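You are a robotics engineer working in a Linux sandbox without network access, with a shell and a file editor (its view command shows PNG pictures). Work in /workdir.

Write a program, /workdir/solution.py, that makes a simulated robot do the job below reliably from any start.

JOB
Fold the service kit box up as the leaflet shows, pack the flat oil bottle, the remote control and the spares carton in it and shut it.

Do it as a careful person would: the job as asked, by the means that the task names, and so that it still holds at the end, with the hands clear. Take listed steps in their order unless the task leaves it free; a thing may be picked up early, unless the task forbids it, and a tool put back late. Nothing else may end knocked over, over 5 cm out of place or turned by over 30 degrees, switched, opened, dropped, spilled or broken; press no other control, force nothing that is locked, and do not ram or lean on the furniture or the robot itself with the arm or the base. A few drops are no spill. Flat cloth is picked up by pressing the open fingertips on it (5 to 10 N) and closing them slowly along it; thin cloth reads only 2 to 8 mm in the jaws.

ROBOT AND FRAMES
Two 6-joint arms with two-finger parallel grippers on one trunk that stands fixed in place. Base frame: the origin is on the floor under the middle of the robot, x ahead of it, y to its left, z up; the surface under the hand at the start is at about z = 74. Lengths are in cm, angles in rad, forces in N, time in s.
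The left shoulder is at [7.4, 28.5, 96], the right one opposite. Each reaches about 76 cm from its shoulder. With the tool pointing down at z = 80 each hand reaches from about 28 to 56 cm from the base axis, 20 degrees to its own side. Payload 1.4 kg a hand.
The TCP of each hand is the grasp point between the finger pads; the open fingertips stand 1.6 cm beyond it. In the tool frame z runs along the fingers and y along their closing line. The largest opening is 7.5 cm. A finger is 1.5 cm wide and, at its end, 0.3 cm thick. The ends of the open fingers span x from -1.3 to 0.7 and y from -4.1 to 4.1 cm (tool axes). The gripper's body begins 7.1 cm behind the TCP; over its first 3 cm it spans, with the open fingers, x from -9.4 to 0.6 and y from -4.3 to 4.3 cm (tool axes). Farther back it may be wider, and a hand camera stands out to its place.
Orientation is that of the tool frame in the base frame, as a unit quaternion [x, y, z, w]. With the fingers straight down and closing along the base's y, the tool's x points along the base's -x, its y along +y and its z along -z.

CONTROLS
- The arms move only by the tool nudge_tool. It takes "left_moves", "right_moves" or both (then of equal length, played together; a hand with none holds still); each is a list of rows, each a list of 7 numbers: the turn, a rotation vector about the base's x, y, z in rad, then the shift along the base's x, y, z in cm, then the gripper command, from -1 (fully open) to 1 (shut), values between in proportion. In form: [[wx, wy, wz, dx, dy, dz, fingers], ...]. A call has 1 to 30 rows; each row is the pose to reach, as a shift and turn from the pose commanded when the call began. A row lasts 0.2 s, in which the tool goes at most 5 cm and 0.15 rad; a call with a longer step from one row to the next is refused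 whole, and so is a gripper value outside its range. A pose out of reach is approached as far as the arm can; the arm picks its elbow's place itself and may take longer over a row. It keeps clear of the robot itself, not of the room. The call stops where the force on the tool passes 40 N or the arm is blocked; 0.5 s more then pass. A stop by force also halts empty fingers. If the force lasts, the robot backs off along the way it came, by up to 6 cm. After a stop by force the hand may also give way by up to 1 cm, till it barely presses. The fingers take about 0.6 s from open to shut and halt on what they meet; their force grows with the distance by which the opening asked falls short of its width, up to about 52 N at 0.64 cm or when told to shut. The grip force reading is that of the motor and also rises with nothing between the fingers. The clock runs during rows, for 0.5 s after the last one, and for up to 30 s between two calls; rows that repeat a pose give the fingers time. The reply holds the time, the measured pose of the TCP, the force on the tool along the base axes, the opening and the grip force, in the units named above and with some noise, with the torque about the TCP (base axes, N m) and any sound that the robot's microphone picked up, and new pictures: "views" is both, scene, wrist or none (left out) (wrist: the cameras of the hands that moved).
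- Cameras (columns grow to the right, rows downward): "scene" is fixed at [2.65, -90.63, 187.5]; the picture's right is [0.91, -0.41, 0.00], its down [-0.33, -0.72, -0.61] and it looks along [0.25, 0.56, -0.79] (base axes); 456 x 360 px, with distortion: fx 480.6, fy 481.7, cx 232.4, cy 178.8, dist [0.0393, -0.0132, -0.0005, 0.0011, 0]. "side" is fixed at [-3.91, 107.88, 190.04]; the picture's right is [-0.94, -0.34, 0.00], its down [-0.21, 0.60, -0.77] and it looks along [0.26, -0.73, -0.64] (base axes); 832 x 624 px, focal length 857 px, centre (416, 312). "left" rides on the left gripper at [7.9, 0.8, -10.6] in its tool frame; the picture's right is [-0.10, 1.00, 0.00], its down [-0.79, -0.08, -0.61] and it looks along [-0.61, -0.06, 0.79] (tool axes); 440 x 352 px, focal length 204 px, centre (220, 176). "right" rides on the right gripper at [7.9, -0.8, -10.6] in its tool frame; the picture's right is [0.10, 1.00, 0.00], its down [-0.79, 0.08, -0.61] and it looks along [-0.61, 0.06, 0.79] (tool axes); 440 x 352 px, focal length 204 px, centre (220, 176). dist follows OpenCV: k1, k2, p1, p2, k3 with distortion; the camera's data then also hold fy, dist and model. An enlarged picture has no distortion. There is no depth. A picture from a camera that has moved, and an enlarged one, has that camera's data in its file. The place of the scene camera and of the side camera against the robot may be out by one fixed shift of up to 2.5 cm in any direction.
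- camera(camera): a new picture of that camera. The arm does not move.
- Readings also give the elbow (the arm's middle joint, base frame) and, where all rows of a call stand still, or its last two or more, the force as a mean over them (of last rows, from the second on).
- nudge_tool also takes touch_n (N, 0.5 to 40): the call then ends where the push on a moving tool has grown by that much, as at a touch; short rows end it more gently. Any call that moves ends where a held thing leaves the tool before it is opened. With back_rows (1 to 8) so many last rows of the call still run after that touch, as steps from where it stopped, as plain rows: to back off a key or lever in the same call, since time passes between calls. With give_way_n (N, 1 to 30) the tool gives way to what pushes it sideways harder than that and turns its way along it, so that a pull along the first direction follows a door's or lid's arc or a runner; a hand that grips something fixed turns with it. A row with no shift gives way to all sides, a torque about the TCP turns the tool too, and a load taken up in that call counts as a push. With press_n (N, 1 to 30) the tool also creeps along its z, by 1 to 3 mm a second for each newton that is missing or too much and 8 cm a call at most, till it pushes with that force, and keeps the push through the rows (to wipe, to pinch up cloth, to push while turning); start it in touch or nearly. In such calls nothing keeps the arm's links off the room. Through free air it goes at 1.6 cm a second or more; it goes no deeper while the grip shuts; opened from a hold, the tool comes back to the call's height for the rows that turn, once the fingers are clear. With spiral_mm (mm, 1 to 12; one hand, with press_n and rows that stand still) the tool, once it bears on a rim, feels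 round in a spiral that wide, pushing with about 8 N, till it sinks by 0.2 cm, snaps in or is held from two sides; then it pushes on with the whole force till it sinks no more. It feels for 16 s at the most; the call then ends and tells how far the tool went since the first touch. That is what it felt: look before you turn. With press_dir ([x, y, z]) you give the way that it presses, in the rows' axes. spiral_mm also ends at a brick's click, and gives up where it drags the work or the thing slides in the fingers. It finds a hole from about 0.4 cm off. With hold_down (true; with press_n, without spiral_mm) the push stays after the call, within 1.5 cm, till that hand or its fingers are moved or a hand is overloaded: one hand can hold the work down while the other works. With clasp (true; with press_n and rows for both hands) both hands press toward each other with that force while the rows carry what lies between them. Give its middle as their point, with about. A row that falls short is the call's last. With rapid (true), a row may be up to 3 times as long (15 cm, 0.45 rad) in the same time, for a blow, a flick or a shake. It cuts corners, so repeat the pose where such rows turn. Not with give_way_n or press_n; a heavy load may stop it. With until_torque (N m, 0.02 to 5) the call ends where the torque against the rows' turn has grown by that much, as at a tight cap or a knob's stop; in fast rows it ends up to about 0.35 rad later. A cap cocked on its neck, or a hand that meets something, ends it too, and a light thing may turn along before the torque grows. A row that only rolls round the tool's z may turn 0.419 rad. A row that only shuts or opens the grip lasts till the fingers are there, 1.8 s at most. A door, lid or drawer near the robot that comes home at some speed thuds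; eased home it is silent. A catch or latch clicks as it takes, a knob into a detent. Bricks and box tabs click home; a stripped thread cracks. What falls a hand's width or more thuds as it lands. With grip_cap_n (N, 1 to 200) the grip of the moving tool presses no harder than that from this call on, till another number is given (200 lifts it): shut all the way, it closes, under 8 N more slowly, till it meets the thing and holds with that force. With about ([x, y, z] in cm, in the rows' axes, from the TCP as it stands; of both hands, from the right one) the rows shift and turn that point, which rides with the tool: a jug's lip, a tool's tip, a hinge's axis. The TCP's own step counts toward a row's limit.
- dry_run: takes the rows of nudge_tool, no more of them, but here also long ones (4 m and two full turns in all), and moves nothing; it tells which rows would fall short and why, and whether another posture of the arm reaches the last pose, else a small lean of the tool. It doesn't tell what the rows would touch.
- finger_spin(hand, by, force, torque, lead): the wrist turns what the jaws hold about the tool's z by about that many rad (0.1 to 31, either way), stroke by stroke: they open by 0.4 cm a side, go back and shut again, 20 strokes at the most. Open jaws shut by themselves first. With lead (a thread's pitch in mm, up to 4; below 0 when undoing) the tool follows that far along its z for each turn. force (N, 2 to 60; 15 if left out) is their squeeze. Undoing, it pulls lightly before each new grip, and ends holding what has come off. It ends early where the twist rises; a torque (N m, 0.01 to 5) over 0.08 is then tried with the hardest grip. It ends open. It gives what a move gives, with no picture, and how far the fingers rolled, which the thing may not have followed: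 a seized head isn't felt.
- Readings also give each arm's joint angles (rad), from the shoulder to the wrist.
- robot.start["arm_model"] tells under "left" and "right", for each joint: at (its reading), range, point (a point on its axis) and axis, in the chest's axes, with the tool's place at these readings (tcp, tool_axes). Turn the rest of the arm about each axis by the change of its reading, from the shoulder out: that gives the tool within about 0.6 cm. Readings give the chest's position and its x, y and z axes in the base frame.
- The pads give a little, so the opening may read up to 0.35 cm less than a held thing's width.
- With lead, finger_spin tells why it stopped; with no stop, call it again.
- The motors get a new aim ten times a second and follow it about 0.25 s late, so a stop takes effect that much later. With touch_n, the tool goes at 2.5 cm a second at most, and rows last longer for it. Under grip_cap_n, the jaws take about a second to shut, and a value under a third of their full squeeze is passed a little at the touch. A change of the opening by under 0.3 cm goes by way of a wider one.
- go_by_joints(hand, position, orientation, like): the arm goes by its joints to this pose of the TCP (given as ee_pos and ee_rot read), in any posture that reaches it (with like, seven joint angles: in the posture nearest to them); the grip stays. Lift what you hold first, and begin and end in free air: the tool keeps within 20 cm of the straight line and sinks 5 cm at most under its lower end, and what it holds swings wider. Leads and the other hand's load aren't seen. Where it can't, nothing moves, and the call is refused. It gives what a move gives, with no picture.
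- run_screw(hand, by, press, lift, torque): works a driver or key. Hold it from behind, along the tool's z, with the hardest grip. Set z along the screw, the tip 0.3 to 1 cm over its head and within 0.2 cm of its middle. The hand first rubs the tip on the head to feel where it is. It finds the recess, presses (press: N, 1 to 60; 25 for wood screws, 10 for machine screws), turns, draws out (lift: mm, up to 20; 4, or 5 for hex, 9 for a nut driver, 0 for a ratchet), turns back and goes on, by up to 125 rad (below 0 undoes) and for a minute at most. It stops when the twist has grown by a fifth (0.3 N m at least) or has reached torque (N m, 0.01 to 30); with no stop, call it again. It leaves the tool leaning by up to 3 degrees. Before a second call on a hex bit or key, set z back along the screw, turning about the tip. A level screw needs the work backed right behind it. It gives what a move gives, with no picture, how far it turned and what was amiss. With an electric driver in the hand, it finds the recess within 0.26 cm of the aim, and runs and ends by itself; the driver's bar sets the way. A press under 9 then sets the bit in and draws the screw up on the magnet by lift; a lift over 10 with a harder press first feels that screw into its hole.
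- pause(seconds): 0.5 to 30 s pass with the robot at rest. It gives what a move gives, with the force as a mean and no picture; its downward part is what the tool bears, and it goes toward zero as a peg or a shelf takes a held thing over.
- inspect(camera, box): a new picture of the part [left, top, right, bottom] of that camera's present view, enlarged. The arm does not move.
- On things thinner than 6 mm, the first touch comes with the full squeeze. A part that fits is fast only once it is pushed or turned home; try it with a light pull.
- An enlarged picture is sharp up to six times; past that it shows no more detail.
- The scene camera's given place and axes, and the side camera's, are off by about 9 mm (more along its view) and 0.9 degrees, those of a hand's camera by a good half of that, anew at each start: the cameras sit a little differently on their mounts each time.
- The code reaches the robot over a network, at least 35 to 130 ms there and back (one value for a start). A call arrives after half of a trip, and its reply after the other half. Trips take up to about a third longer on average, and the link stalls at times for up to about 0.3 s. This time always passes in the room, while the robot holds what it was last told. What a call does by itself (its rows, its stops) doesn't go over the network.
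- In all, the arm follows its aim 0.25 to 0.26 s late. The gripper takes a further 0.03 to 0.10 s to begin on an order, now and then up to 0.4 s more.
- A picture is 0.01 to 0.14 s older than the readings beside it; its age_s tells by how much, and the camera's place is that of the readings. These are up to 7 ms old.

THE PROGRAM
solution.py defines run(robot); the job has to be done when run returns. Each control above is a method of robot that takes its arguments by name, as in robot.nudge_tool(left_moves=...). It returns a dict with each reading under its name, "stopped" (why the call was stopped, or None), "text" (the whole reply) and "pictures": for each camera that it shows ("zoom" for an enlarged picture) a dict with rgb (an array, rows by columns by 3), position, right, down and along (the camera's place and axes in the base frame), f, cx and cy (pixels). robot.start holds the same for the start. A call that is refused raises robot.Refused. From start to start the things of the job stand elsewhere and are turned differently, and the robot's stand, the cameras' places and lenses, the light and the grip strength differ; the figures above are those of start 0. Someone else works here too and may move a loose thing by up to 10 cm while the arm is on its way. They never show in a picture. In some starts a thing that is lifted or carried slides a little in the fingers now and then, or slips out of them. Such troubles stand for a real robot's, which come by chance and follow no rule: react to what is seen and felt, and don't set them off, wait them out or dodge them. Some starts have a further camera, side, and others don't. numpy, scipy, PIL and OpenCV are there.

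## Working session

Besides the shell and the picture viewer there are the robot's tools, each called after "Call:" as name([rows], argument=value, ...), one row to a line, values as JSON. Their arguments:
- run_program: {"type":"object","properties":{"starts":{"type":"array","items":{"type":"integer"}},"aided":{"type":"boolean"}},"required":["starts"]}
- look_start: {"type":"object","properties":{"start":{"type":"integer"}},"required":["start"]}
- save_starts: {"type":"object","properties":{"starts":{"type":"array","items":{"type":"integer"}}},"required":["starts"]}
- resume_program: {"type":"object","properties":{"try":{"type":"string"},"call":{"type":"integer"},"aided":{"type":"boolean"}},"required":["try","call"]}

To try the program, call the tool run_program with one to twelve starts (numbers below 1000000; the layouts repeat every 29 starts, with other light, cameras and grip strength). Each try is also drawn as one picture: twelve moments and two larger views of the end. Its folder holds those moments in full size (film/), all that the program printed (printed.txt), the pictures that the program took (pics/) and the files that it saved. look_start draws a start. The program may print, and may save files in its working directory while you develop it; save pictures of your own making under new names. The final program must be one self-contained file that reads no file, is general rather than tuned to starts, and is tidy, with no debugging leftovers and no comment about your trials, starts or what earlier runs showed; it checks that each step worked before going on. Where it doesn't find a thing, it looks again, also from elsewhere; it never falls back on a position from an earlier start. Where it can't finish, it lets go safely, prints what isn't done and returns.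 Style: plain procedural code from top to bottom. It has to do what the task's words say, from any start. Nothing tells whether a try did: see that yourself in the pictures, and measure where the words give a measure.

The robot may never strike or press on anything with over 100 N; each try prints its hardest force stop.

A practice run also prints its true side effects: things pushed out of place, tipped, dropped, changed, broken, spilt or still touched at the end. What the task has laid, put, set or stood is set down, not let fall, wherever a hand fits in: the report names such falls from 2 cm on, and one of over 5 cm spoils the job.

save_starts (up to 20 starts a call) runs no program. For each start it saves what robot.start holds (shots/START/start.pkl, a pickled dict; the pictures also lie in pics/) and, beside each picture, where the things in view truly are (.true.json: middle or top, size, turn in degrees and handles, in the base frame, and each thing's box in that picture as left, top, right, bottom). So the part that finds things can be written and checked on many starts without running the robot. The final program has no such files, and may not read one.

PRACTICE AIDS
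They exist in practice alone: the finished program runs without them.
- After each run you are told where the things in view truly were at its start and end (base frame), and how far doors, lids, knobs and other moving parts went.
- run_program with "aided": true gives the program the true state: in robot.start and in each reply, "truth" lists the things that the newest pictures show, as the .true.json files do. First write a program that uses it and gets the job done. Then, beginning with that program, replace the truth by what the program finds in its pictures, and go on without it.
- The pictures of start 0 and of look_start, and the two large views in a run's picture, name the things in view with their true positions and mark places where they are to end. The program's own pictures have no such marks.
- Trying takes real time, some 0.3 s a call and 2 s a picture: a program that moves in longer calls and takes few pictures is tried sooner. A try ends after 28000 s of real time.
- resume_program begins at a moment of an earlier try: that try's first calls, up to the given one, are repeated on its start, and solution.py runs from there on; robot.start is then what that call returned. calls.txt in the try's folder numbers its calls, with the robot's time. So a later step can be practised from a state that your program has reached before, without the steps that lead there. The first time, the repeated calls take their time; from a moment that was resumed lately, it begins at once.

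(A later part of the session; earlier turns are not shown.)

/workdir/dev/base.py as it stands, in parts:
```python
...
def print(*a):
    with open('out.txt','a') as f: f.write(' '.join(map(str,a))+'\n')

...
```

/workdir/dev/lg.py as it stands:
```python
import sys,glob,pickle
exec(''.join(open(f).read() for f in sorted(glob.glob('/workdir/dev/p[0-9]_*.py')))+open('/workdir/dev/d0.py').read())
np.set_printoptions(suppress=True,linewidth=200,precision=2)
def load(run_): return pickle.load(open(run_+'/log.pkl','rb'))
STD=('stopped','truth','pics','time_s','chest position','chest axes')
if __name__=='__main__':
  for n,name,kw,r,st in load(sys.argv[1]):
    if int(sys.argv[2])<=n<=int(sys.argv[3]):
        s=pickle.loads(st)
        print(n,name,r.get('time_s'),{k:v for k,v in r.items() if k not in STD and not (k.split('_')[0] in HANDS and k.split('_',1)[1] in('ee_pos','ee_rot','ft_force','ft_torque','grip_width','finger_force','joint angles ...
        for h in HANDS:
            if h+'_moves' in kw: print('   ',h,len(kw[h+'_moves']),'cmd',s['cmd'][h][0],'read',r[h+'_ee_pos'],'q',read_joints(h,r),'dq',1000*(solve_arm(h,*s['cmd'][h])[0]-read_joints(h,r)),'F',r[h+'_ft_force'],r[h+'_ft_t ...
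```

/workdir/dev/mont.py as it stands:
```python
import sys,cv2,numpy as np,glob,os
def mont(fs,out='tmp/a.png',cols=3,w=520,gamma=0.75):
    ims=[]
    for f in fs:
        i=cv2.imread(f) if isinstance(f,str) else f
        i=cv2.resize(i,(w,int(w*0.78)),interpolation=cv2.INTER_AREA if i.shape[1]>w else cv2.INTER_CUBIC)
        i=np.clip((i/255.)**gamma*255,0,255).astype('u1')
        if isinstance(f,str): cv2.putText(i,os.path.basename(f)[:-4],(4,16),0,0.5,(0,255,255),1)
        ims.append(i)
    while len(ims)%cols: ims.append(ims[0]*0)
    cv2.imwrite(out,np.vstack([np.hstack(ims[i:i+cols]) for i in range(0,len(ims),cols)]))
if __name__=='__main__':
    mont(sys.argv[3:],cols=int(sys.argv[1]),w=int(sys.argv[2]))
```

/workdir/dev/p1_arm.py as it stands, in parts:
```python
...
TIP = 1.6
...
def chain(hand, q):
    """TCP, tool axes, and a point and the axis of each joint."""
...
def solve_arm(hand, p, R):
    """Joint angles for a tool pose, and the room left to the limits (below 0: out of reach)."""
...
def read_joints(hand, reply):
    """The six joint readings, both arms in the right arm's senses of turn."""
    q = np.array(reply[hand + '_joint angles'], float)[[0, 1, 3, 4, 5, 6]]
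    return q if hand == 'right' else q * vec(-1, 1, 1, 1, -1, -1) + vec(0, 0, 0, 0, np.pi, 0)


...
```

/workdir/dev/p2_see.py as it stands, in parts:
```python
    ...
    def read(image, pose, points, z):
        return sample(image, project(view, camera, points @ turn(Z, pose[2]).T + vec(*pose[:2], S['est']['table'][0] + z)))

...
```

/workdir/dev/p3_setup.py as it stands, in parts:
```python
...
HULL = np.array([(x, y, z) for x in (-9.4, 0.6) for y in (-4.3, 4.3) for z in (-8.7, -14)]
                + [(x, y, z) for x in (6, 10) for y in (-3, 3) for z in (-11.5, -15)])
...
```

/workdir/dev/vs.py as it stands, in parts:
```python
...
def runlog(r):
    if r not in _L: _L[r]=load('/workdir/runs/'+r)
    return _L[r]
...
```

```bash
cd /workdir; sed -n 78,88p dev/p3_setup.py; sed -n 345,362p <(cat dev/p1_arm.py dev/p3_setup.py); python3 dev/fit_arm.py 2>&1 | head -90
```

```text
def arm_balls(hand, goal, commanded=False):
    """Middles and radii of balls that hold the arm at a goal, or at the command that gives the goal's force."""
    q = solve_arm(hand, goal['p'] - TIP * goal['R'][:, 2], goal['R'])[0]
    p, R, at, _ = chain(hand, q + torques(hand, q, goal) / STIFF if commanded else q)
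    arm = [at[4]] + [at[3] + share * (at[2] - at[3]) for share in (0, 0.25, 0.5, 0.75, 1)]
    finger = FINGER + vec(0, goal['w'] / 2, 0, 0)
    tool = np.vstack([BODY, finger, finger * vec(1, -1, 1, 1)])
    return np.vstack([p + (tool[:, :3] + TIP * Z) @ R.T, arm]), np.r_[tool[:, 3], 6.8, [6] * 5]


    arm = [at[4]] + [at[3] + share * (at[2] - at[3]) for share in (0, 0.25, 0.5, 0.75, 1)]
    finger = FINGER + vec(0, goal['w'] / 2, 0, 0)
    tool = np.vstack([BODY, finger, finger * vec(1, -1, 1, 1)])
    return np.vstack([p + (tool[:, :3] + TIP * Z) @ R.T, arm]), np.r_[tool[:, 3], 6.8, [6] * 5]


def card_balls(*changes):
    """Small balls all over those parts of the card that stand up, now and with the given angles changed."""
    points = [np.full((1, 3), 999.0)]
    for change in ({},) + changes:
        for name, (R, t) in panel_frames(with_angles(change)).items():
            low, high = np.min(PANELS[name][3], 0), np.max(PANELS[name][3], 0)
            grid = np.meshgrid(*[np.linspace(a, b, int(b - a) + 2) for a, b in zip(low, high)], [0])
            points.append(np.reshape(grid, (3, -1)).T @ R.T + t)
    points = np.vstack(points)
    points = points[points[:, 2] > S['est']['table'][0] + 1.5]
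    return points, np.full(len(points), 0.3)

268 69
(0, ('a1', 'w4')) 3 [-3.9 -3.   0. ]
(0, ('a2', 'w4')) 4 [-6.8 -1.8 -0.9]
(0, ('a2', 'w5')) 5 [-1.  -0.3  2.7]
(0, ('a3', 'w4')) 17 [-4.4 -2.   3.7]
(0, ('a3', 'w5')) 7 [-0.2  0.6  3.2]
(0, ('b0', 'b6')) 4 [-3.5 -2.7 -1.8]
(0, ('b1', 'b3')) 3 [-2.7 -2.4 -2.2]
(0, ('b1', 'b4')) 2 [-2.2 -0.8  0.6]
(0, ('b1', 'b6')) 2 [-4.1 -3.4 -2.8]
(0, ('b1', 'f')) 5 [-2.5 -1.1  0.2]
(0, ('b2', 'b3')) 2 [-3.1 -2.6 -2.1]
(0, ('b2', 'b4')) 2 [-1. -1. -1.]
(0, ('b2', 'b6')) 5 [-2.1 -1.9 -0.4]
(0, ('b2', 'f')) 8 [-2.7 -1.9  1.3]
(0, ('b3', 'f')) 6 [-3.7 -1.9  0.1]
(0, ('b3', 'w5')) 3 [0.8 1.2 2.3]
(0, ('b4', 'b6')) 25 [-6.6 -4.5  2.1]
(0, ('b4', 'f')) 12 [-2.8 -1.9  1.1]
(0, ('b4', 'w5')) 6 [0.9 1.2 2.5]
(0, ('b5', 'b6')) 2 [-1.3 -0.9 -0.6]
(0, ('b5', 'f')) 4 [-1.6 -1.3  0.7]
(0, ('b6', 'b6')) 7 [-3.5 -2.8  0.1]
(0, ('b6', 'f')) 5 [-3.  -2.3 -1.6]
(0, ('b6', 'w5')) 19 [-5.2 -0.3  2.9]
(0, ('el', 'w4')) 13 [-1.7  1.5  4.7]
(0, ('el', 'w5')) 8 [2.8 3.3 3.9]
(0, ('f', 'f')) 3 [-1.8 -1.7 -0.2]
(0, ('f', 'w5')) 10 [-2.5 -0.4  3.6]
(0, ('w4', 'w5')) 5 [-0.   0.5  2.1]
(0, ('w5', 'w5')) 28 [-4.8 -0.   1.7]
(1, ('a1', 'a2')) 2 [-2.4 -2.3 -2.1]
(1, ('a2', 'w4')) 15 [-5.1 -1.6  2.2]
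(1, ('a3', 'w4')) 11 [-4.  -1.4  1.4]
(1, ('b6', 'b6')) 4 [-2.1 -1.6  0.7]
(1, ('b6', 'w5')) 2 [-3.2 -2.7 -2.2]
l 0 tip [19.2  4.4 83.5] w5 [ 19.5   0.9 102. ] w4 [ 20.1  -0.3 109.2] x [ 0.9  0.4 -0.2] f [10.5  4.8 92.8]
l 0 tip [20.3  1.5 82.4] w5 [27.7  0.5 99.6] w4 [ 28.    0.1 106.9] x [-0.3  0.9 -0.1] f [16.5  0.5 84. ]
l 0 tip [22.3 12.1 79.6] w5 [23.7  8.9 98.1] w4 [ 24.    8.6 105.4] x [ 0.3  0.9 -0.1] f [14.8  6.9 88.3]
l 0 tip [16.9  2.5 75.8] w5 [24.4  4.3 92.9] w4 [ 24.5   4.1 100.3] x [-1.  -0.1  0.2] b6 [ 8.4  2.9 89.7]
l 0 tip [29.6 12.  77.2] w5 [20.6  6.3 92.6] w4 [ 20.7   6.1 100. ] x [0.8 0.4 0.4] w5 [13.8  6.3 92.6]
l 0 tip [20.6 11.2 79.6] w5 [20.6  7.  97.9] w4 [ 21.2   6.  105.2] x [-0.9 -0.3 -0.3] b6 [ 8.   4.4 88.7]
l 0 tip [27.5  4.5 75.6] w5 [22.7  1.8 93.5] w4 [ 22.2   2.6 100.9] x [0.5 0.9 0. ] w5 [15.9  1.8 93.5]
l 0 tip [21.4 17.4 74.9] w5 [28.2 20.8 92. ] w4 [28.4 20.7 99.4] x [-0.9  0.5 -0. ] b6 [13.7 25.4 86.6]
l 0 tip [18.1  8.5 82.6] w5 [ 17.2   7.2 101.3] w4 [ 17.    7.6 108.7] x [-1.   0.  -0.3] b6 [ 4.1  7.7 92.4]
l 0 tip [21.5  4.3 79.4] w5 [19.5  6.8 97.8] w4 [ 18.7   8.2 105.1] x [-0.9 -0.4 -0.3] b6 [ 7.5  2.  88.9]
l 0 tip [20.7  9.9 82. ] w5 [ 24.1   6.4 100.1] w4 [ 24.9   5.4 107.4] x [ 0.4  0.9 -0.2] f [13.9  5.2 91.4]
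l 0 tip [23.5 -9.4 82.6] w5 [ 17.9  -6.4 100.3] w4 [ 17.3  -4.3 107.4] x [ 0.9  0.5 -0.1] w5 [ 11.1  -6.4 100.3]
l 0 tip [27.7 -3.2 74.6] w5 [20.7 -7.1 91.5] w4 [20.3 -6.2 98.9] x [0.3 0.9 0.1] w5 [13.9 -7.1 91.5]
l 0 tip [29.6 -3.  76.5] w5 [20.  -7.1 92.1] w4 [19.7 -6.3 99.5] x [0.6 0.8 0.3] w5 [13.2 -7.1 92.1]
l 0 tip [23.  -7.2 79.1] w5 [22.3 -5.5 97.8] w4 [ 21.3  -3.3 104.8] x [-0.6  0.7 -0.3] b6 [12.9  2.1 88.4]
l 0 tip [29.8  9.1 76.8] w5 [27.6 10.5 95.4] w4 [ 26.1  11.8 102.5] x [-0.9 -0.2 -0.3] b6 [15.3  7.6 86. ]
l 0 tip [ 19.2 -10.   82.3] w5 [ 26.2 -14.9  99. ] w4 [ 26.8 -16.2 106.3] x [-0.7  0.6  0.2] b6 [13.2 -6.2 96.6]
l 0 tip [20.7 10.1 76.2] w5 [26.  15.6 93.3] w4 [ 26.5  15.3 100.7] x [-0.5 -0.8  0.2] b6 [15.8  4.6 90.1]
l 0 tip [26.7  1.5 75.5] w5 [26.1 -0.4 94.2] w4 [ 25.5   0.6 101.5] x [-0.8  0.6 -0.2] b6 [14.6  6.5 86.2]
l 0 tip [25.2  8.9 78.6] w5 [19.1  6.1 96.1] w4 [ 18.2   7.8 103.3] x [-0.2  1.  -0.2] w4 [ 12.2   7.8 103.3]
l 0 tip [20.6 -1.1 79.7] w5 [21.  -2.7 98.4] w4 [ 21.5  -3.8 105.7] x [ 1.   0.2 -0.2] f [12.7  2.  89.1]
l 0 tip [27.4 -3.8 75.2] w5 [ 23.4 -10.6  92.2] w4 [ 23.8 -11.5  99.5] x [0.5 0.8 0.2] w5 [ 16.6 -10.6  92.2]
l 0 tip [24.3 -7.9 78.1] w5 [ 24.  -12.1  96.4] w4 [ 24.  -12.1 103.8] x [ 0.2  1.  -0. ] f [ 16.6 -14.4  85.7]
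l 0 tip [19.2  6.8 82.5] w5 [ 21.6   8.4 101. ] w4 [ 20.7   9.6 108.3] x [-0.9  0.4 -0.2] b6 [ 8.2 12.8 93.6]
l 0 tip [17.5 -0.2 75.5] w5 [25.4 -2.5 92.4] w4 [26.1 -3.6 99.7] x [-0.9  0.2  0.2] b6 [ 9.8  0.9 89.7]
l 0 tip [29.2 -2.  80. ] w5 [20.2 -1.8 96.5] w4 [ 19.1   0.6 103.4] x [ 0.5  0.9 -0. ] w4 [ 13.1   0.6 103.4]
l 0 tip [24.2 12.3 80.2] w5 [20.1 12.5 98.5] w4 [ 18.5  14.5 105.4] x [ 0.   1.  -0.3] w4 [ 12.5  14.5 105.4]
l 0 tip [17.7 -9.5 79.1] w5 [ 23.  -11.2  97.1] w4 [ 23.4 -12.2 104.4] x [-1.  -0.2  0. ] b6 [  7.7 -13.1  91.9]
l 0 tip [21.5 13.1 77.3] w5 [24.9 16.2 95.5] w4 [ 23.8  17.  102.8] x [-0.6  0.8 -0.3] b6 [14.6 24.  87. ]
l 0 tip [27.9 -0.8 78.9] w5 [23.4 -5.1 96.7] w4 [ 23.6  -5.4 104.1] x [0.8 0.6 0.1] w5 [16.6 -5.1 96.7]
l 0 tip [ 24.5 -24.6  81.8] w5 [ 19.3 -20.3  99.3] w4 [ 18.7 -18.1 106.3] x [ 1.   0.3 -0. ] w5 [ 12.5 -20.3  99.3]
l 0 tip [ 29.  -10.3  78.4] w5 [ 21.6 -10.8  95.6] w4 [ 21.   -9.1 102.8] x [0.7 0.7 0.1] w5 [ 14.8 -10.8  95.6]
l 0 tip [28.2  0.9 76.2] w5 [22.3 -3.1 93.6] w4 [ 22.5  -3.7 100.9] x [0.9 0.4 0.1] w5 [15.5 -3.1 93.6]
l 0 tip [29.1  2.9 79.7] w5 [21.4  6.7 96.4] w4 [ 19.8   9.1 103.2] x [0.9 0.5 0. ] w4 [ 13.8   9.1 103.2]
l 0 tip [27.6 -7.  76.8] w5 [23.8 -3.9 95. ] w4 [ 22.7  -1.8 102. ] x [ 0.7  0.7 -0.2] w4 [ 16.7  -1.8 102. ]
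r 0 tip [16.9  0.1 82.4] w5 [26.6 -4.1 97.9] w4 [ 27.1  -3.5 105.3] x [-0.8  0.4  0.4] b6 [11.5  1.7 97.2]
r 0 tip [16.7  2.2 79.7] w5 [22.2  9.3 96.2] w4 [ 22.9  11.  103.4] x [-0.  -1.   0.2] f [12.5  2.9 82.3]
r 0 tip [ 19.2 -16.1  83. ] w5 [ 14.7 -12.  100.8] w4 [ 14.8 -11.8 108.2] x [ 0.8 -0.6  0.1] w5 [  7.9 -12.  100.8]
r 0 tip [ 20.  -10.5  77.6] w5 [ 20.8 -11.5  96.3] w4 [ 19.7 -12.9 103.5] x [-0.8 -0.6 -0.2] b6 [  9.3 -18.   87.9]
r 0 tip [16.9  7.  82.2] w5 [22.9  9.  99.8] w4 [ 23.2   9.6 107.2] x [-1.  -0.2  0.1] b6 [ 7.6  5.6 95.6]
r 0 tip [18.4 -5.  82.1] w5 [ 17.4  -2.8 100.7] w4 [ 17.2  -3.3 108.1] x [ 0.4 -0.9 -0.1] f [ 9.6 -0.6 90.2]
r 0 tip [ 17.7 -16.3  81.8] w5 [ 21.8 -14.5 100. ] w4 [ 23.3 -13.1 107.2] x [ 0.7 -0.6 -0.4] f [ 10.8 -16.1  92.3]
r 0 tip [16.9 -3.7 82.7] w5 [ 22.3 -12.4  98.5] w4 [ 21.3 -13.5 105.7] x [-0.8  0.5  0.3] b6 [ 9.  -3.7 96.9]
r 0 tip [ 16.9 -13.7  83.1] w5 [ 16.7 -15.4 101.8] w4 [ 15.5 -17.  108.9] x [ 0.  -0.9 -0.3] w4 [  9.5 -17.  108.9]
r 0 tip [20.   9.4 81.2] w5 [13.9 11.7 98.8] w4 [ 13.6  10.4 106.1] x [ 0.2 -1.  -0.1] w5 [ 7.1 11.7 98.8]
r 0 tip [ 20.8 -17.7  77.2] w5 [ 23.9 -14.9  95.5] w4 [ 25.5 -13.5 102.6] x [ 0.7 -0.6 -0.3] f [ 13.3 -16.7  87.3]
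r 0 tip [16.7  1.5 76.1] w5 [24.   2.4 93.3] w4 [ 24.5   3.3 100.7] x [-1.   0.1  0.2] b6 [ 8.   2.7 89.9]
r 0 tip [19.2  0.6 82.7] w5 [11.8  3.9 99.6] w4 [ 11.6   2.9 106.9] x [-0.2 -1.  -0.1] w5 [ 5.   3.9 99.6]
r 0 tip [ 16.9 -13.4  83.2] w5 [ 16.4 -16.4 101.8] w4 [ 14.9 -18.3 108.8] x [ 0.1 -0.9 -0.4] w4 [  8.9 -18.3 108.8]
r 0 tip [18.  -8.5 80.4] w5 [21.5 -1.7 97.5] w4 [ 22.1  -0.5 104.8] x [-0.6 -0.8  0.2] b6 [ 10.9 -12.5  94.2]
r 0 tip [ 16.6 -12.4  76.7] w5 [ 25.2 -18.4  92.3] w4 [ 25.7 -18.1  99.7] x [-0.9  0.3  0.3] b6 [  9.7 -13.5  91.2]
r 0 tip [17.7 -8.5 75.7] w5 [ 21.4 -14.9  92.9] w4 [ 20.1 -16.2 100.1] x [-1.   0.2  0. ] b6 [  6.6 -11.1  87.9]
r 0 tip [17.7 11.1 83.4] w5 [ 17.7   5.9 101.4] w4 [ 16.9   3.3 108.3] x [ 0.7 -0.6 -0.4] f [ 8.6  8.9 92.1]
r 0 tip [15.9 -1.5 75.2] w5 [26.5 -0.7 90.7] w4 [27.2  0.4 98. ] x [-0.8 -0.5  0.3] b6 [11.4 -6.4 89.5]
```

```bash
cd /workdir; cat dev/ev_arms.py; cat dev/vs.py; for n in 5 13 21 24 7 11; do echo "== $n"; grep -E "other arm|body|push |hold" runs/063_start$n/out.txt | cut -c1-170 | head -8; done
```

```text
exec(open('/workdir/dev/vs.py').read())
import re
def balls_q(hand,q,w):
    p,R,at,_=chain(hand,q); arm=[at[4]]+[at[3]+s*(at[2]-at[3]) for s in(0,.25,.5,.75,1)]
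    finger=FINGER+vec(0,w/2,0,0); tool=np.vstack([BODY,finger,finger*vec(1,-1,1,1)])
    return np.vstack([p+(tool[:,:3]+TIP*Z)@R.T,arm]),np.r_[tool[:,3],6.8,[6]*5]
nm=['b%d'%i for i in range(7)]+['f']*26+['w5','w4','a1','a2','a3','el']
def g(a,b):
    d=cdist(a[0],b[0])-a[1][:,None]-b[1]; i,j=np.unravel_index(d.argmin(),d.shape); return '%5.1f %s-%s'%(d.min(),nm[i],nm[j]),d.min()
rows=[]
for r in sorted(glob.glob('/workdir/runs/%s_start*'%sys.argv[1])):
    r=os.path.basename(r); txt=open('/workdir/runs/%s/out.txt'%r).read()
    ev={int(m.group(1)):m.group(2) for m in re.finditer(r'\[(\d+)\] NOTE.*?(\w+) hand out of reach.*would meet',txt)}
    for l in runlog(r):
        if l[1]!='nudge_tool': continue
        s=pickle.loads(l[4]); rep=l[3]
        A={h:balls_q(h,read_joints(h,rep),rep[h+'_grip_width']) for h in HANDS}; C={h:balls_q(h,solve_arm(h,*s['cmd'][h])[0],rep[h+'_grip_width']) for h in HANDS}
        gs=[g(A['left'],A['right']),g(C['left'],A['right']),g(A['left'],C['right']),g(C['left'],C['right'])]
        if l[0] in ev or min(x[1] for x in gs)<2.5: rows.append((r[4:],l[0],ev.get(l[0],'-'),[x[0] for x in gs],gs,[h for h in HANDS if h+'_moves' in l[2]]))
for x in rows:
    if x[2]!='-' and not (x[0]=='start21' and x[1]>75): print(*x[:4])
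print()
ok=[x for x in rows if x[2]=='-']
for k in range(4):
    for x in sorted(ok,key=lambda x:x[4][k][1])[:40:8]: print(k,*x[:4],x[5])
"""offline vision helpers"""
import sys; sys.path.insert(0,'/workdir/dev')
exec(open('/workdir/dev/lg.py').read().split('STD=')[0])
import os
_L={}
def runlog(r):
    if r not in _L: _L[r]=load('/workdir/runs/'+r)
    return _L[r]
def notes(r,kind): return [l for l in runlog(r) if l[1]==kind]
def restore(l,r):
    S.clear(); S.update(pickle.loads(l[4]))
def get_view(r,n,cam):
    l=[l for l in runlog(r) if l[0]==n and l[3].get('pics')][0]
    key=cam if cam in l[3]['pics'] else 'zoom'
    pic=dict(l[3]['pics'][key]); pic['rgb']=np.ascontiguousarray(cv2.imread('/workdir/runs/%s/c%03d_%s.png'%(r,n,key))[:,:,::-1])
    keep=dict(S); S.clear(); S.update(pickle.loads(l[4])); S['reply']=l[3]
    v=_take_view(cam,pic); v['n']=n; S.clear(); S.update(keep); return v
def case(r,l):
    vs=[get_view(r,*v) for v in l[2]['views'] if v[1]!='scene']; restore(l,r); return vs
def truth_est():
    T=S['T']; b=gauged(true_box(T)) if 'gauge' in S else true_box(T); b[2]=S['est']['box'][2]+(b[2]-S['est']['box'][2]+np.pi)%(2*np.pi)-np.pi
    return {**S['est'],'box':b,**{n:vec(T[n]['now']*DEG) for n in CREASES if n in T}}
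def draw(v,est,play=None,k=2,col=(0,255,0),img=None):
    im=cv2.resize(v['rgb'][:,:,::-1],None,fx=k,fy=k,interpolation=cv2.INTER_CUBIC) if img is None else img
    pose=camera_pose(v,est,play)
    for name,(R,t) in panel_frames(est).items():
        P=np.c_[PANELS[name][3],np.zeros(len(PANELS[name][3]))]@R.T+t
        if (((P-pose[0])@pose[1])[:,2]>1).all(): cv2.polylines(im,[np.int32(((project(v,pose,P)+.5)*k-.5)*16)],True,col,1,cv2.LINE_AA,4)
    return im
from mont import mont
== 5
[61] push side- left (0, -0.2, 0.3, -1) hold (5.5, -3.0, -0.23, 0.17)
[74] NOTE ('left hand out of reach, approached as far as the arm can: row 2 (row 2: the arm would meet the other arm; short by 0.4 cm and 0.017 rad)',)
[75] NOTE ('left hand out of reach, approached as far as the arm can: row 1 (row 1: the arm would meet the other arm; short by 0.9 cm and 0.017 rad)',)
[84] NOTE ('left hand out of reach, approached as far as the arm can: row 12 (row 12: the arm would meet the other arm; short by 0.5 cm and 0.0 rad)',)
[102] push side+ right (-5, -0.13, 0.3, 1) hold (-5.5, 3.0, 0.16, -0.19)
[128] ear ear+ right (0.05, 1.5, 0.5) hold (-0.0, 6.0, 0.04, -0.03)
[150] ear ear- right (-0.15, 0.9, 0.5) hold (-0.0, 6.0, 0.04, -0.03)
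[170] ear rear+ left (0.45, 0.3, -0.5) hold (-4.0, -2.0, 0.04, 0.03)
== 13
[41] push side- left (0, -0.2, 0.3, -1) hold (5.5, -3.0, -0.24, 0.16)
[55] NOTE ('left hand out of reach, approached as far as the arm can: row 1 (row 1: the arm would meet the other arm; short by 0.4 cm and 0.017 rad)',)
[56] NOTE ('left hand out of reach, approached as far as the arm can: row 1 (row 1: the arm would meet the other arm; short by 1.0 cm and 0.017 rad)',)
[57] NOTE ('left hand out of reach, approached as far as the arm can: row 2 (row 2: the arm would meet the other arm; short by 0.5 cm and 0.0 rad)',)
[58] NOTE ('left hand out of reach, approached as far as the arm can: row 1 (row 1: the arm would meet the other arm; short by 0.6 cm and 0.017 rad)',)
[84] push side+ right (-5, -0.13, 0.3, 1) hold (-5.5, 3.0, 0.16, -0.19)
[112] ear ear+ right (0.25, 0.6, 0.5) hold (-4.0, 2.0, 0.03, -0.04)
[133] ear ear- right (0.25, 1.2, 0.5) hold (0.0, 6.0, 0.04, -0.03)
== 21
[65] push side- left (5, -0.2, 0.3, -1) hold (4.0, -3.0, -0.04, 0.25)
[69] NOTE ('left hand out of reach, approached as far as the arm can: row 17 (row 17: the arm would meet the other arm; short by 3.5 cm and 0.035 rad)',)
[70] NOTE ('left hand out of reach, approached as far as the arm can: row 1 (row 1: the arm would meet the other arm; short by 2.8 cm and 0.017 rad)',)
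[78] push side- left (5, -0.2, 0.3, -1) hold (4.0, -3.0, -0.04, 0.25)
[82] NOTE ('left hand out of reach, approached as far as the arm can: row 16 (row 16: the arm would meet the other arm; short by 0.4 cm and 0.0 rad)',)
[83] NOTE ('left hand out of reach, approached as far as the arm can: row 1 (row 1: the arm would meet the other arm; short by 2.9 cm and 0.017 rad)',)
[91] push side- left (5, -0.2, 0.3, -1) hold (4.0, -3.0, -0.04, 0.25)
[95] NOTE ('left hand out of reach, approached as far as the arm can: row 16 (row 16: the arm would meet the other arm; short by 0.6 cm and 0.0 rad)',)
== 24
[43] push side- left (2.5, -0.2, 0.3, -1) hold (5.5, -3.0, -0.07, 0.24)
[67] NOTE ('left hand out of reach, approached as far as the arm can: row 13 (row 13: the arm would meet the other arm; short by 0.3 cm and 0.0 rad)',)
== 7
[68] push side- left (5, -0.06, 0.3, -1) hold (5.5, -3.0, -0.24, 0.16)
[81] NOTE ('left hand out of reach, approached as far as the arm can: row 2 (row 2: the arm would meet the other arm; short by 0.7 cm and 0.0 rad)',)
[135] push side+ right (-5, -0.2, 0.3, 1) hold (-5.5, 3.0, 0.15, -0.2)
[163] ear ear+ right (-0.15, 1.8, 0.25) hold (-4.0, 2.0, 0.03, -0.04)
[184] ear ear- right (0.25, 1.8, 0.5) hold (0.0, 6.0, 0.04, -0.04)
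[205] ear rear+ left (0.45, 0.3, -0.5) hold (-4.0, -2.0, 0.04, 0.03)
[225] ear rear- left (0.45, -1.8, -0.5) hold (4.0, -2.0, 0.04, 0.02)
[275] push front right (0, -0.2, 0.0, -1) hold (-0.0, 7.0, 0.04, -0.03)
== 11
[65] push side- left (5, -0.06, 0.3, -1) hold (5.5, -3.0, -0.24, 0.16)
[70] NOTE ("left hand out of reach, approached as far as the arm can: row 2 (row 2: the arm would meet the robot's body; short by 0.4 cm and 0.0 rad)",)
[71] NOTE ("left hand out of reach, approached as far as the arm can: row 1 (row 1: the arm would meet the robot's body; short by 1.9 cm and 0.017 rad)",)
[74] NOTE ("left hand out of reach, approached as far as the arm can: row 3 (row 3: the arm would meet the robot's body; short by 0.7 cm and 0.017 rad)",)
[79] NOTE ('left hand out of reach, approached as far as the arm can: row 4 (row 4: the arm would meet the other arm; short by 0.3 cm and 0.0 rad)',)
[83] NOTE ('left hand out of reach, approached as far as the arm can: row 2 (row 2: the arm would meet the other arm; short by 1.7 cm and 0.0 rad)',)
[86] push side- left (5, -0.06, 0.3, -1) hold (5.5, -3.0, -0.24, 0.16)
[132] push side+ right (-5, -0.2, 0.3, 1) hold (-5.5, 3.0, 0.14, -0.21)
```

```bash
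cd /workdir; python3 dev/ev_arms.py 063 2>&1 | head -70
```

```text
start11 70 left ['  9.9 f-b6', ' 10.5 f-b6', '  9.0 w5-el', ' 10.6 w5-a3']
start11 71 left ['  9.9 f-b6', ' 11.4 f-b6', '  9.1 w5-el', ' 11.3 f-b6']
start11 74 left [' 10.4 f-b6', ' 12.8 f-b6', '  9.7 w5-a3', ' 11.9 f-b6']
start11 79 left ['  5.0 w5-a3', '  6.7 w5-a3', '  3.9 f-a3', '  5.8 w5-a3']
start11 83 left ['  4.4 b4-a3', '  5.1 w5-a3', '  4.4 w5-a3', '  5.0 w5-a3']
start13 55 left ['  5.2 w5-a3', '  3.7 w5-a3', '  3.9 w5-a3', '  2.4 w5-a3']
start13 56 left ['  5.2 w5-a3', '  2.1 f-b6', '  3.9 w5-a3', '  1.5 f-b6']
start13 57 left ['  5.2 w5-a3', '  0.9 f-b6', '  3.7 w5-a3', '  0.4 f-b6']
start13 58 left ['  5.0 w5-a3', ' -0.3 f-b6', '  3.6 w5-a3', ' -0.5 f-b6']
start21 69 left ['  5.9 w5-a3', '  4.3 w5-a3', '  4.4 f-a2', '  3.4 b2-a3']
start21 70 left ['  5.8 w5-a3', '  4.8 w5-a3', '  4.4 f-a2', '  4.0 b4-a3']
start24 67 left ['  5.8 w5-a3', '  5.5 b2-a3', '  4.0 f-a2', '  3.4 f-a3']
start5 74 left ['  5.0 f-b6', '  2.3 f-b6', '  3.5 w5-a3', '  1.1 f-b6']
start5 75 left ['  5.0 f-b6', '  0.8 f-b6', '  3.5 w5-a3', ' -0.4 f-b6']
start5 84 left ['  4.8 w5-a3', '  3.2 w5-a3', '  4.0 w5-a3', '  2.4 b2-a3']
start7 81 left ['  5.1 f-b6', '  3.3 f-b6', '  4.6 w5-a3', '  3.2 f-a2']

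0 start11 574 - [' -0.2 f-f', ' -0.0 f-f', ' -0.3 f-f', ' -0.5 f-f'] ['right']
0 start11 573 - ['  2.6 f-f', '  2.1 b1-f', '  2.3 f-f', '  1.8 b1-f'] ['right']
0 start4 75 - ['  3.2 f-b0', '  0.9 f-b0', '  3.0 f-w5', '  1.0 f-w5'] ['left']
0 start4 74 - ['  3.4 f-b0', '  1.3 f-b0', '  3.1 f-w5', '  1.3 f-w5'] ['left']
0 start4 73 - ['  3.6 f-b0', '  2.0 f-b0', '  3.3 f-w5', '  2.0 f-w5'] ['left']
1 start13 60 - ['  4.5 f-b6', ' -2.0 f-b6', '  2.8 f-b6', '  0.2 f-a1'] ['left']
1 start5 81 - ['  3.4 f-b6', '  0.4 f-b1', '  1.4 f-b6', ' -2.7 f-b6'] ['left']
1 start4 74 - ['  3.4 f-b0', '  1.3 f-b0', '  3.1 f-w5', '  1.3 f-w5'] ['left']
1 start13 61 - ['  4.9 f-b6', '  1.8 f-b6', '  3.2 f-b6', ' -1.3 f-b6'] ['left']
1 start19 105 - ['  3.3 b6-b4', '  2.3 b6-f', '  0.6 b6-b4', ' -1.5 b6-f'] ['right']
2 start4 128 - ['  3.1 b2-f', '  5.9 w4-b6', ' -0.4 b4-b6', '  0.7 w5-b6'] ['right']
2 start19 104 - ['  3.3 b6-f', '  2.4 b6-f', '  0.8 b6-b4', ' -1.1 b6-f'] ['right']
2 start5 81 - ['  3.4 f-b6', '  0.4 f-b1', '  1.4 f-b6', ' -2.7 f-b6'] ['left']
2 start19 584 - ['  1.4 f-f', '  1.2 f-f', '  1.7 f-b0', '  1.6 f-b0'] ['left']
2 start0 87 - ['  4.7 b6-f', '  3.6 b6-f', '  1.9 b6-f', '  0.6 b6-f'] ['right']
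3 start5 81 - ['  3.4 f-b6', '  0.4 f-b1', '  1.4 f-b6', ' -2.7 f-b6'] ['left']
3 start5 78 - ['  3.3 f-b6', ' -1.1 f-b6', '  1.4 f-b6', ' -1.3 f-b6'] ['left']
3 start13 59 - ['  5.0 w5-a3', ' -1.2 f-b6', '  3.5 w5-a3', ' -0.3 f-b6'] ['left']
3 start0 87 - ['  4.7 b6-f', '  3.6 b6-f', '  1.9 b6-f', '  0.6 b6-f'] ['right']
3 start22 575 - ['  0.8 f-f', '  0.4 f-f', '  1.4 f-b0', '  1.1 f-f'] ['left']
```

```bash
cd /workdir; cat > dev/fit_body.py <<'EOF'
__name__='x'
exec(open('/workdir/dev/fit_arm.py').read())
def st(h,q,w=7.5):
    p,R,at,_=chain(h,q); tip=p+TIP*R[:,2]
    hull=tip+HULL[:8]@R.T
    pts=np.vstack([hull,at[3:5],tip]); rad=np.r_[np.full(8,1.5),5.5,5.5,1.5]
    d=np.maximum.reduce([pts[:,0]-15,pts[:,2]-89.3,np.abs(pts[:,1])-42])-rad
    return d.min(),d.argmin(),pts[d.argmin()]
for h,qo,q,free in BOD:
    d,i,pt=st(h,q)
    if d>0.3: 
        p,R,at,_=chain(h,q); print(h,free,round(d,1),i,pt.round(1),'tip',(p+TIP*R[:,2]).round(1),'w5',at[4].round(1),'x',R[:,0].round(2),'z',R[:,2].round(2))
for l in runlog('063_start11'):
    if l[1]=='nudge_tool' and 69<=l[0]<=75:
        s=pickle.loads(l[4]); rep=l[3]
        for q in (read_joints('left',rep),solve_arm('left',*s['cmd']['left'])[0]):
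            p,R,at,_=chain('left',q);d,i,pt=st('left',q); print(l[0],round(d,1),i,pt.round(1),'tip',(p+TIP*R[:,2]).round(1),'w5',at[4].round(1),'x',R[:,0].round(2),'z',R[:,2].round(2))
EOF
python3 dev/fit_body.py
```

```text
left 0 2.0 2 [14.7 -4.3 92.8] tip [19.2  4.4 83.5] w5 [ 19.5   0.9 102. ] x [ 0.88  0.43 -0.17] z [-0.23  0.09 -0.97]
left 0 2.6 4 [19.1  2.3 92. ] tip [20.3  1.5 82.4] w5 [27.7  0.5 99.6] x [-0.33  0.94 -0.06] z [-0.33 -0.17 -0.93]
left 0 0.4 10 [16.9  2.5 75.8] tip [16.9  2.5 75.8] w5 [24.4  4.3 92.9] x [-0.98 -0.08  0.18] z [-0.17 -0.08 -0.98]
left 0 0.8 1 [17.3 -0.9 88.6] tip [27.5  4.5 75.6] w5 [22.7  1.8 93.5] x [0.47 0.89 0.01] z [ 0.15 -0.07 -0.99]
left 0 3.7 4 [20.2 16.9 84.5] tip [21.4 17.4 74.9] w5 [28.2 20.8 92. ] x [-0.87  0.5  -0.02] z [-0.16 -0.31 -0.94]
left 0 2.0 0 [15.6  3.6 92.8] tip [20.7  9.9 82. ] w5 [ 24.1   6.4 100.1] x [ 0.42  0.9  -0.15] z [-0.29 -0.03 -0.96]
left 0 1.2 4 [17.7 -7.2 87.2] tip [23.  -7.2 79.1] w5 [22.3 -5.5 97.8] x [-0.62  0.71 -0.33] z [ 0.19 -0.27 -0.94]
left 0 7.1 7 [23.6 13.5 89.4] tip [29.8  9.1 76.8] w5 [27.6 10.5 95.4] x [-0.92 -0.21 -0.33] z [ 0.35 -0.02 -0.94]
left 0 1.3 4 [ 17.8 -13.9  91.1] tip [ 19.2 -10.   82.3] w5 [ 26.2 -14.9  99. ] x [-0.74  0.63  0.23] z [-0.2   0.11 -0.97]
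left 0 1.7 6 [18.2 12.9 85.2] tip [20.7 10.1 76.2] w5 [26.  15.6 93.3] x [-0.54 -0.83  0.17] z [-0.16 -0.1  -0.98]
left 0 4.2 5 [20.7 -1.3 88.6] tip [26.7  1.5 75.5] w5 [26.1 -0.4 94.2] x [-0.81  0.55 -0.21] z [ 0.23 -0.03 -0.97]
left 0 1.0 1 [ 17.5 -11.7  87.1] tip [27.4 -3.8 75.2] w5 [ 23.4 -10.6  92.2] x [0.53 0.83 0.2 ] z [ 0.09  0.17 -0.98]
left 0 1.8 0 [ 18.3 -16.   87.1] tip [24.3 -7.9 78.1] w5 [ 24.  -12.1  96.4] x [ 0.22  0.97 -0.02] z [-0.03 -0.01 -1.  ]
left 0 0.7 4 [16.   4.9 91.5] tip [19.2  6.8 82.5] w5 [ 21.6   8.4 101. ] x [-0.89  0.43 -0.16] z [ 0.08 -0.19 -0.98]
left 0 1.0 10 [17.5 -0.2 75.5] tip [17.5 -0.2 75.5] w5 [25.4 -2.5 92.4] x [-0.95  0.24  0.21] z [-0.2   0.07 -0.98]
left 0 1.5 5 [16.9 16.2 92.3] tip [24.2 12.3 80.2] w5 [20.1 12.5 98.5] x [ 0.01  0.97 -0.25] z [ 0.23 -0.25 -0.94]
left 0 1.5 4 [18.  14.3 86.3] tip [21.5 13.1 77.3] w5 [24.9 16.2 95.5] x [-0.59  0.76 -0.26] z [-0.05 -0.36 -0.93]
left 0 0.9 0 [17.4 -4.3 86.8] tip [27.9 -0.8 78.9] w5 [23.4 -5.1 96.7] x [0.76 0.64 0.09] z [ 0.06  0.08 -1.  ]
left 0 1.0 1 [17.5 -6.2 91. ] tip [27.6 -7.  76.8] w5 [23.8 -3.9 95. ] x [ 0.67  0.7  -0.22] z [ 0.04 -0.34 -0.94]
right 0 0.4 10 [16.9  0.1 82.4] tip [16.9  0.1 82.4] w5 [26.6 -4.1 97.9] x [-0.85  0.4   0.35] z [-0.32  0.13 -0.94]
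right 0 1.2 10 [ 17.7 -16.3  81.8] tip [ 17.7 -16.3  81.8] w5 [ 21.8 -14.5 100. ] x [ 0.73 -0.58 -0.35] z [-0.41  0.04 -0.91]
right 0 0.3 6 [16.8  4.  90. ] tip [17.7 11.1 83.4] w5 [ 17.7   5.9 101.4] x [ 0.72 -0.56 -0.41] z [-0.18  0.42 -0.89]
right 0 5.1 5 [ 21.6 -11.1  88. ] tip [29.3 -7.9 76. ] w5 [ 26.4 -10.8  94.3] x [-0.74  0.62 -0.26] z [ 0.34  0.01 -0.94]
69 1.9 4 [18.4 -2.2 89.7] tip [22.9 -6.  81.9] w5 [ 22.   -3.9 100.6] x [ 0.07  0.94 -0.34] z [ 0.03 -0.34 -0.94]
69 1.6 0 [ 17.6 -11.3  92.4] tip [22.7 -5.7 81.2] w5 [22.  -3.7 99.8] x [ 0.07  0.94 -0.34] z [ 0.02 -0.34 -0.94]
70 1.0 0 [ 17.5 -11.4  90.1] tip [22.7 -5.9 79. ] w5 [21.8 -3.7 97.6] x [ 0.07  0.94 -0.35] z [ 0.03 -0.35 -0.94]
70 0.8 1 [17.3 -9.3 90.8] tip [22.6 -5.4 74.7] w5 [21.9 -3.5 93.3] x [ 0.07  0.94 -0.33] z [ 0.02 -0.33 -0.94]
71 0.9 0 [ 17.4 -11.4  90. ] tip [22.7 -5.8 78.8] w5 [21.8 -3.7 97.4] x [ 0.07  0.94 -0.34] z [ 0.03 -0.34 -0.94]
71 1.0 1 [17.5 -8.6 89.2] tip [22.7 -4.3 73.2] w5 [22.1 -2.8 91.9] x [ 0.07  0.95 -0.31] z [ 0.02 -0.31 -0.95]
72 1.0 0 [ 17.5 -11.   89.7] tip [22.7 -5.4 78.6] w5 [21.9 -3.4 97.2] x [ 0.07  0.94 -0.34] z [ 0.03 -0.34 -0.94]
72 1.2 1 [17.7 -8.3 89. ] tip [22.8 -3.9 73. ] w5 [22.2 -2.5 91.7] x [ 0.07  0.95 -0.3 ] z [ 0.01 -0.31 -0.95]
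73 1.2 0 [ 17.7 -10.9  89.6] tip [23.  -5.2 78.6] w5 [22.  -3.3 97.2] x [ 0.07  0.94 -0.33] z [ 0.03 -0.34 -0.94]
73 1.3 1 [17.8 -8.2 88.9] tip [23.2 -3.7 73. ] w5 [22.3 -2.5 91.7] x [ 0.07  0.95 -0.3 ] z [ 0.03 -0.3  -0.95]
74 1.1 0 [ 17.6 -10.6  88.7] tip [22.8 -4.7 77.7] w5 [21.9 -3.2 96.4] x [ 0.07  0.95 -0.31] z [ 0.03 -0.32 -0.95]
74 1.1 1 [17.6 -7.7 87.3] tip [22.9 -2.7 71.5] w5 [22.1 -2.1 90.3] x [ 0.07  0.96 -0.27] z [ 0.02 -0.27 -0.96]
75 3.9 9 [24.4 -3.9 98.6] tip [27.3 -6.8 80.3] w5 [24.4 -3.9 98.6] x [ 0.09  0.92 -0.37] z [ 0.14 -0.38 -0.91]
75 4.2 1 [20.7 -9.4 90. ] tip [27.7 -5.7 74.5] w5 [24.7 -3.4 92.9] x [ 0.09  0.94 -0.34] z [ 0.14 -0.35 -0.93]
```

```bash
cd /workdir; cat dev/out.sh; sh dev/out.sh 063_start24 200 | awk -F'[][]' '$2>=68 && $2<=140' | head -70
```

```text
cat /workdir/runs/$1*/out.txt | sed -E -e 's/np.float64//g' -e 's/([0-9]\.[0-9]{2})[0-9]{6,}(e-[0-9]+)?/\1/g' -e 's/-0\.0\b/0/g' -e 's/ +/ /g' | cut -c1-${2:-170}
[69] fly left [ 0.56 0.14 -1.63]
[71] SEEN t=200 [0.81 0.79] [43.28 -4.84 -0.07] err [-0.4 -0.02 -0. ] side-=88/88 ear-=-13/-13 rear-=-13/-13
[71] drag left ('side-', 0, 0, 0.0, -1)
[76] L -11.4,-1.0,2.2 miss -0.3,0.3,-0.2 tilt 0,0 w 0.23 28N f 0,0,0 F 1,-2,-1 side-=89 box [39.5, -6.2, 74.3] -2.0 t1
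[83] SEEN t=229 [0.84 0.77] [41.74 -5.47 -0.01] err [-0.36 -0.01 -0. ] 
[83] break side+ right (-5, 0.15, -1) 15 21
[90] R 9.1,-5.0,0.3 miss 1.2,0.8,0.5 tilt 0,10 w 7.38 0N f -4,0,-15 F 6,1,21 side-=88 box [39.7, -6.5, 74.1] -2.0 t0
[91] dip -2.3 R 9.0,-5.0,0.3 miss 0.8,0.6,0.3 tilt -1,10 w 5.95 10N f -4,0,-15 F 2,-1,15 
[92] R 8.3,-5.0,0.3 miss 2.0,1.4,1.6 tilt 26,13 w 4.6 0N f -4,0,-15 F 1,-0,15 
[95] R 8.3,-5.0,7.3 miss 0.2,-0.2,-0.3 tilt 10,9 w 7.5 0N f 0,0,0 F 0,0,-1 side-=87
[97] SEEN t=260 [0.82 0.79] [41.72 -5.46 -0.01] err [-0.38 0. 0. ] side+=0/-0
[97] break side+ right (-5, 0.15, -1) 15 21
[104] R 9.1,-5.0,0.3 miss 1.3,0.8,0.4 tilt 0,11 w 7.38 0N f -4,0,-15 F 5,3,20 box [39.8, -6.5, 74.1] -2.0 t0
[105] dip -2.9 R 9.0,-5.0,0.3 miss 1.3,0.8,0.3 tilt -0,11 w 5.42 9N f -4,0,-15 F 2,-0,14 side+=1
[110] R 9.1,-5.0,0.3 miss -0.3,0,0.6 tilt -2,8 w 7.34 0N f -4,0,-15 F -5,-2,19 box [39.0, -6.5, 74.1] -3.0 t0
[111] dip -2.1 R 9.0,-5.0,0.3 miss -0.1,-0.1,0.2 tilt -2,8 w 6.55 11N f -4,0,-15 F 0,-1,16 side+=2 box [39.2, -6.5, 74.1] -3.0 t0
[112] R 8.3,-5.0,0.3 miss -0.5,0.1,0.5 tilt 21,9 w 4.88 0N f -4,0,-15 F -1,1,16 side+=0
[115] R 8.3,-5.0,7.3 miss -0.1,-0.1,-0.2 tilt 10,9 w 7.5 0N f 0,0,0 F -1,0,-1 box [39.3, -6.5, 74.1] -3.0 t0
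[117] SEEN t=301 [0.83 0.77] [41.3 -5.45 -0.03] err [-0.39 0.02 0. ] side+=0/0
[117] break side+ right (-5, 0.1, -1) 15 21
[124] R 9.1,-5.0,0.3 miss 0.8,0.5,-0.1 tilt -1,7 w 7.38 0N f -4,-0,-15 F 5,1,20 box [39.4, -6.5, 74.1] -3.0 t0
[125] dip -2.7 R 9.0,-5.0,0.3 miss 1.0,0.7,0.4 tilt -0,7 w 4.8 4N f -4,-0,-15 F 1,-1,17 box [39.4, -6.5, 74.2] -3.0 t0
[130] R 9.1,-5.0,0.3 miss -0.3,-0.2,0.9 tilt -2,5 w 7.34 0N f -4,-0,-15 F -2,1,22 ear+=1 box [39.7, -6.9, 74.2] -3.0 t0
[131] dip -1.9 R 9.0,-5.0,0.3 miss 0.5,-0.3,0.3 tilt -0,4 w 4.86 3N f -4,-0,-15 F -0,-2,15 box [39.5, -6.8, 74.2] -3.0 t0
[132] R 8.3,-5.0,0.3 miss 1.1,-0.1,0.6 tilt 24,6 w 4.62 0N f -4,-0,-15 F 1,-3,14 box [39.5, -6.8, 74.1] -3.0 t0
[135] R 8.3,-5.0,7.3 miss -0.2,-0.4,-0.3 tilt 9,5 w 7.5 0N f 0,0,0 F 0,1,-1 box [39.3, -6.7, 74.2] -3.0 t0
[137] SEEN t=342 [0.85 0.79] [41.35 -5.62 -0.03] err [-0.35 0.06 -0. ] side+=0/0
[137] break side+ right (-5, 0.1, -1) 15 21
```

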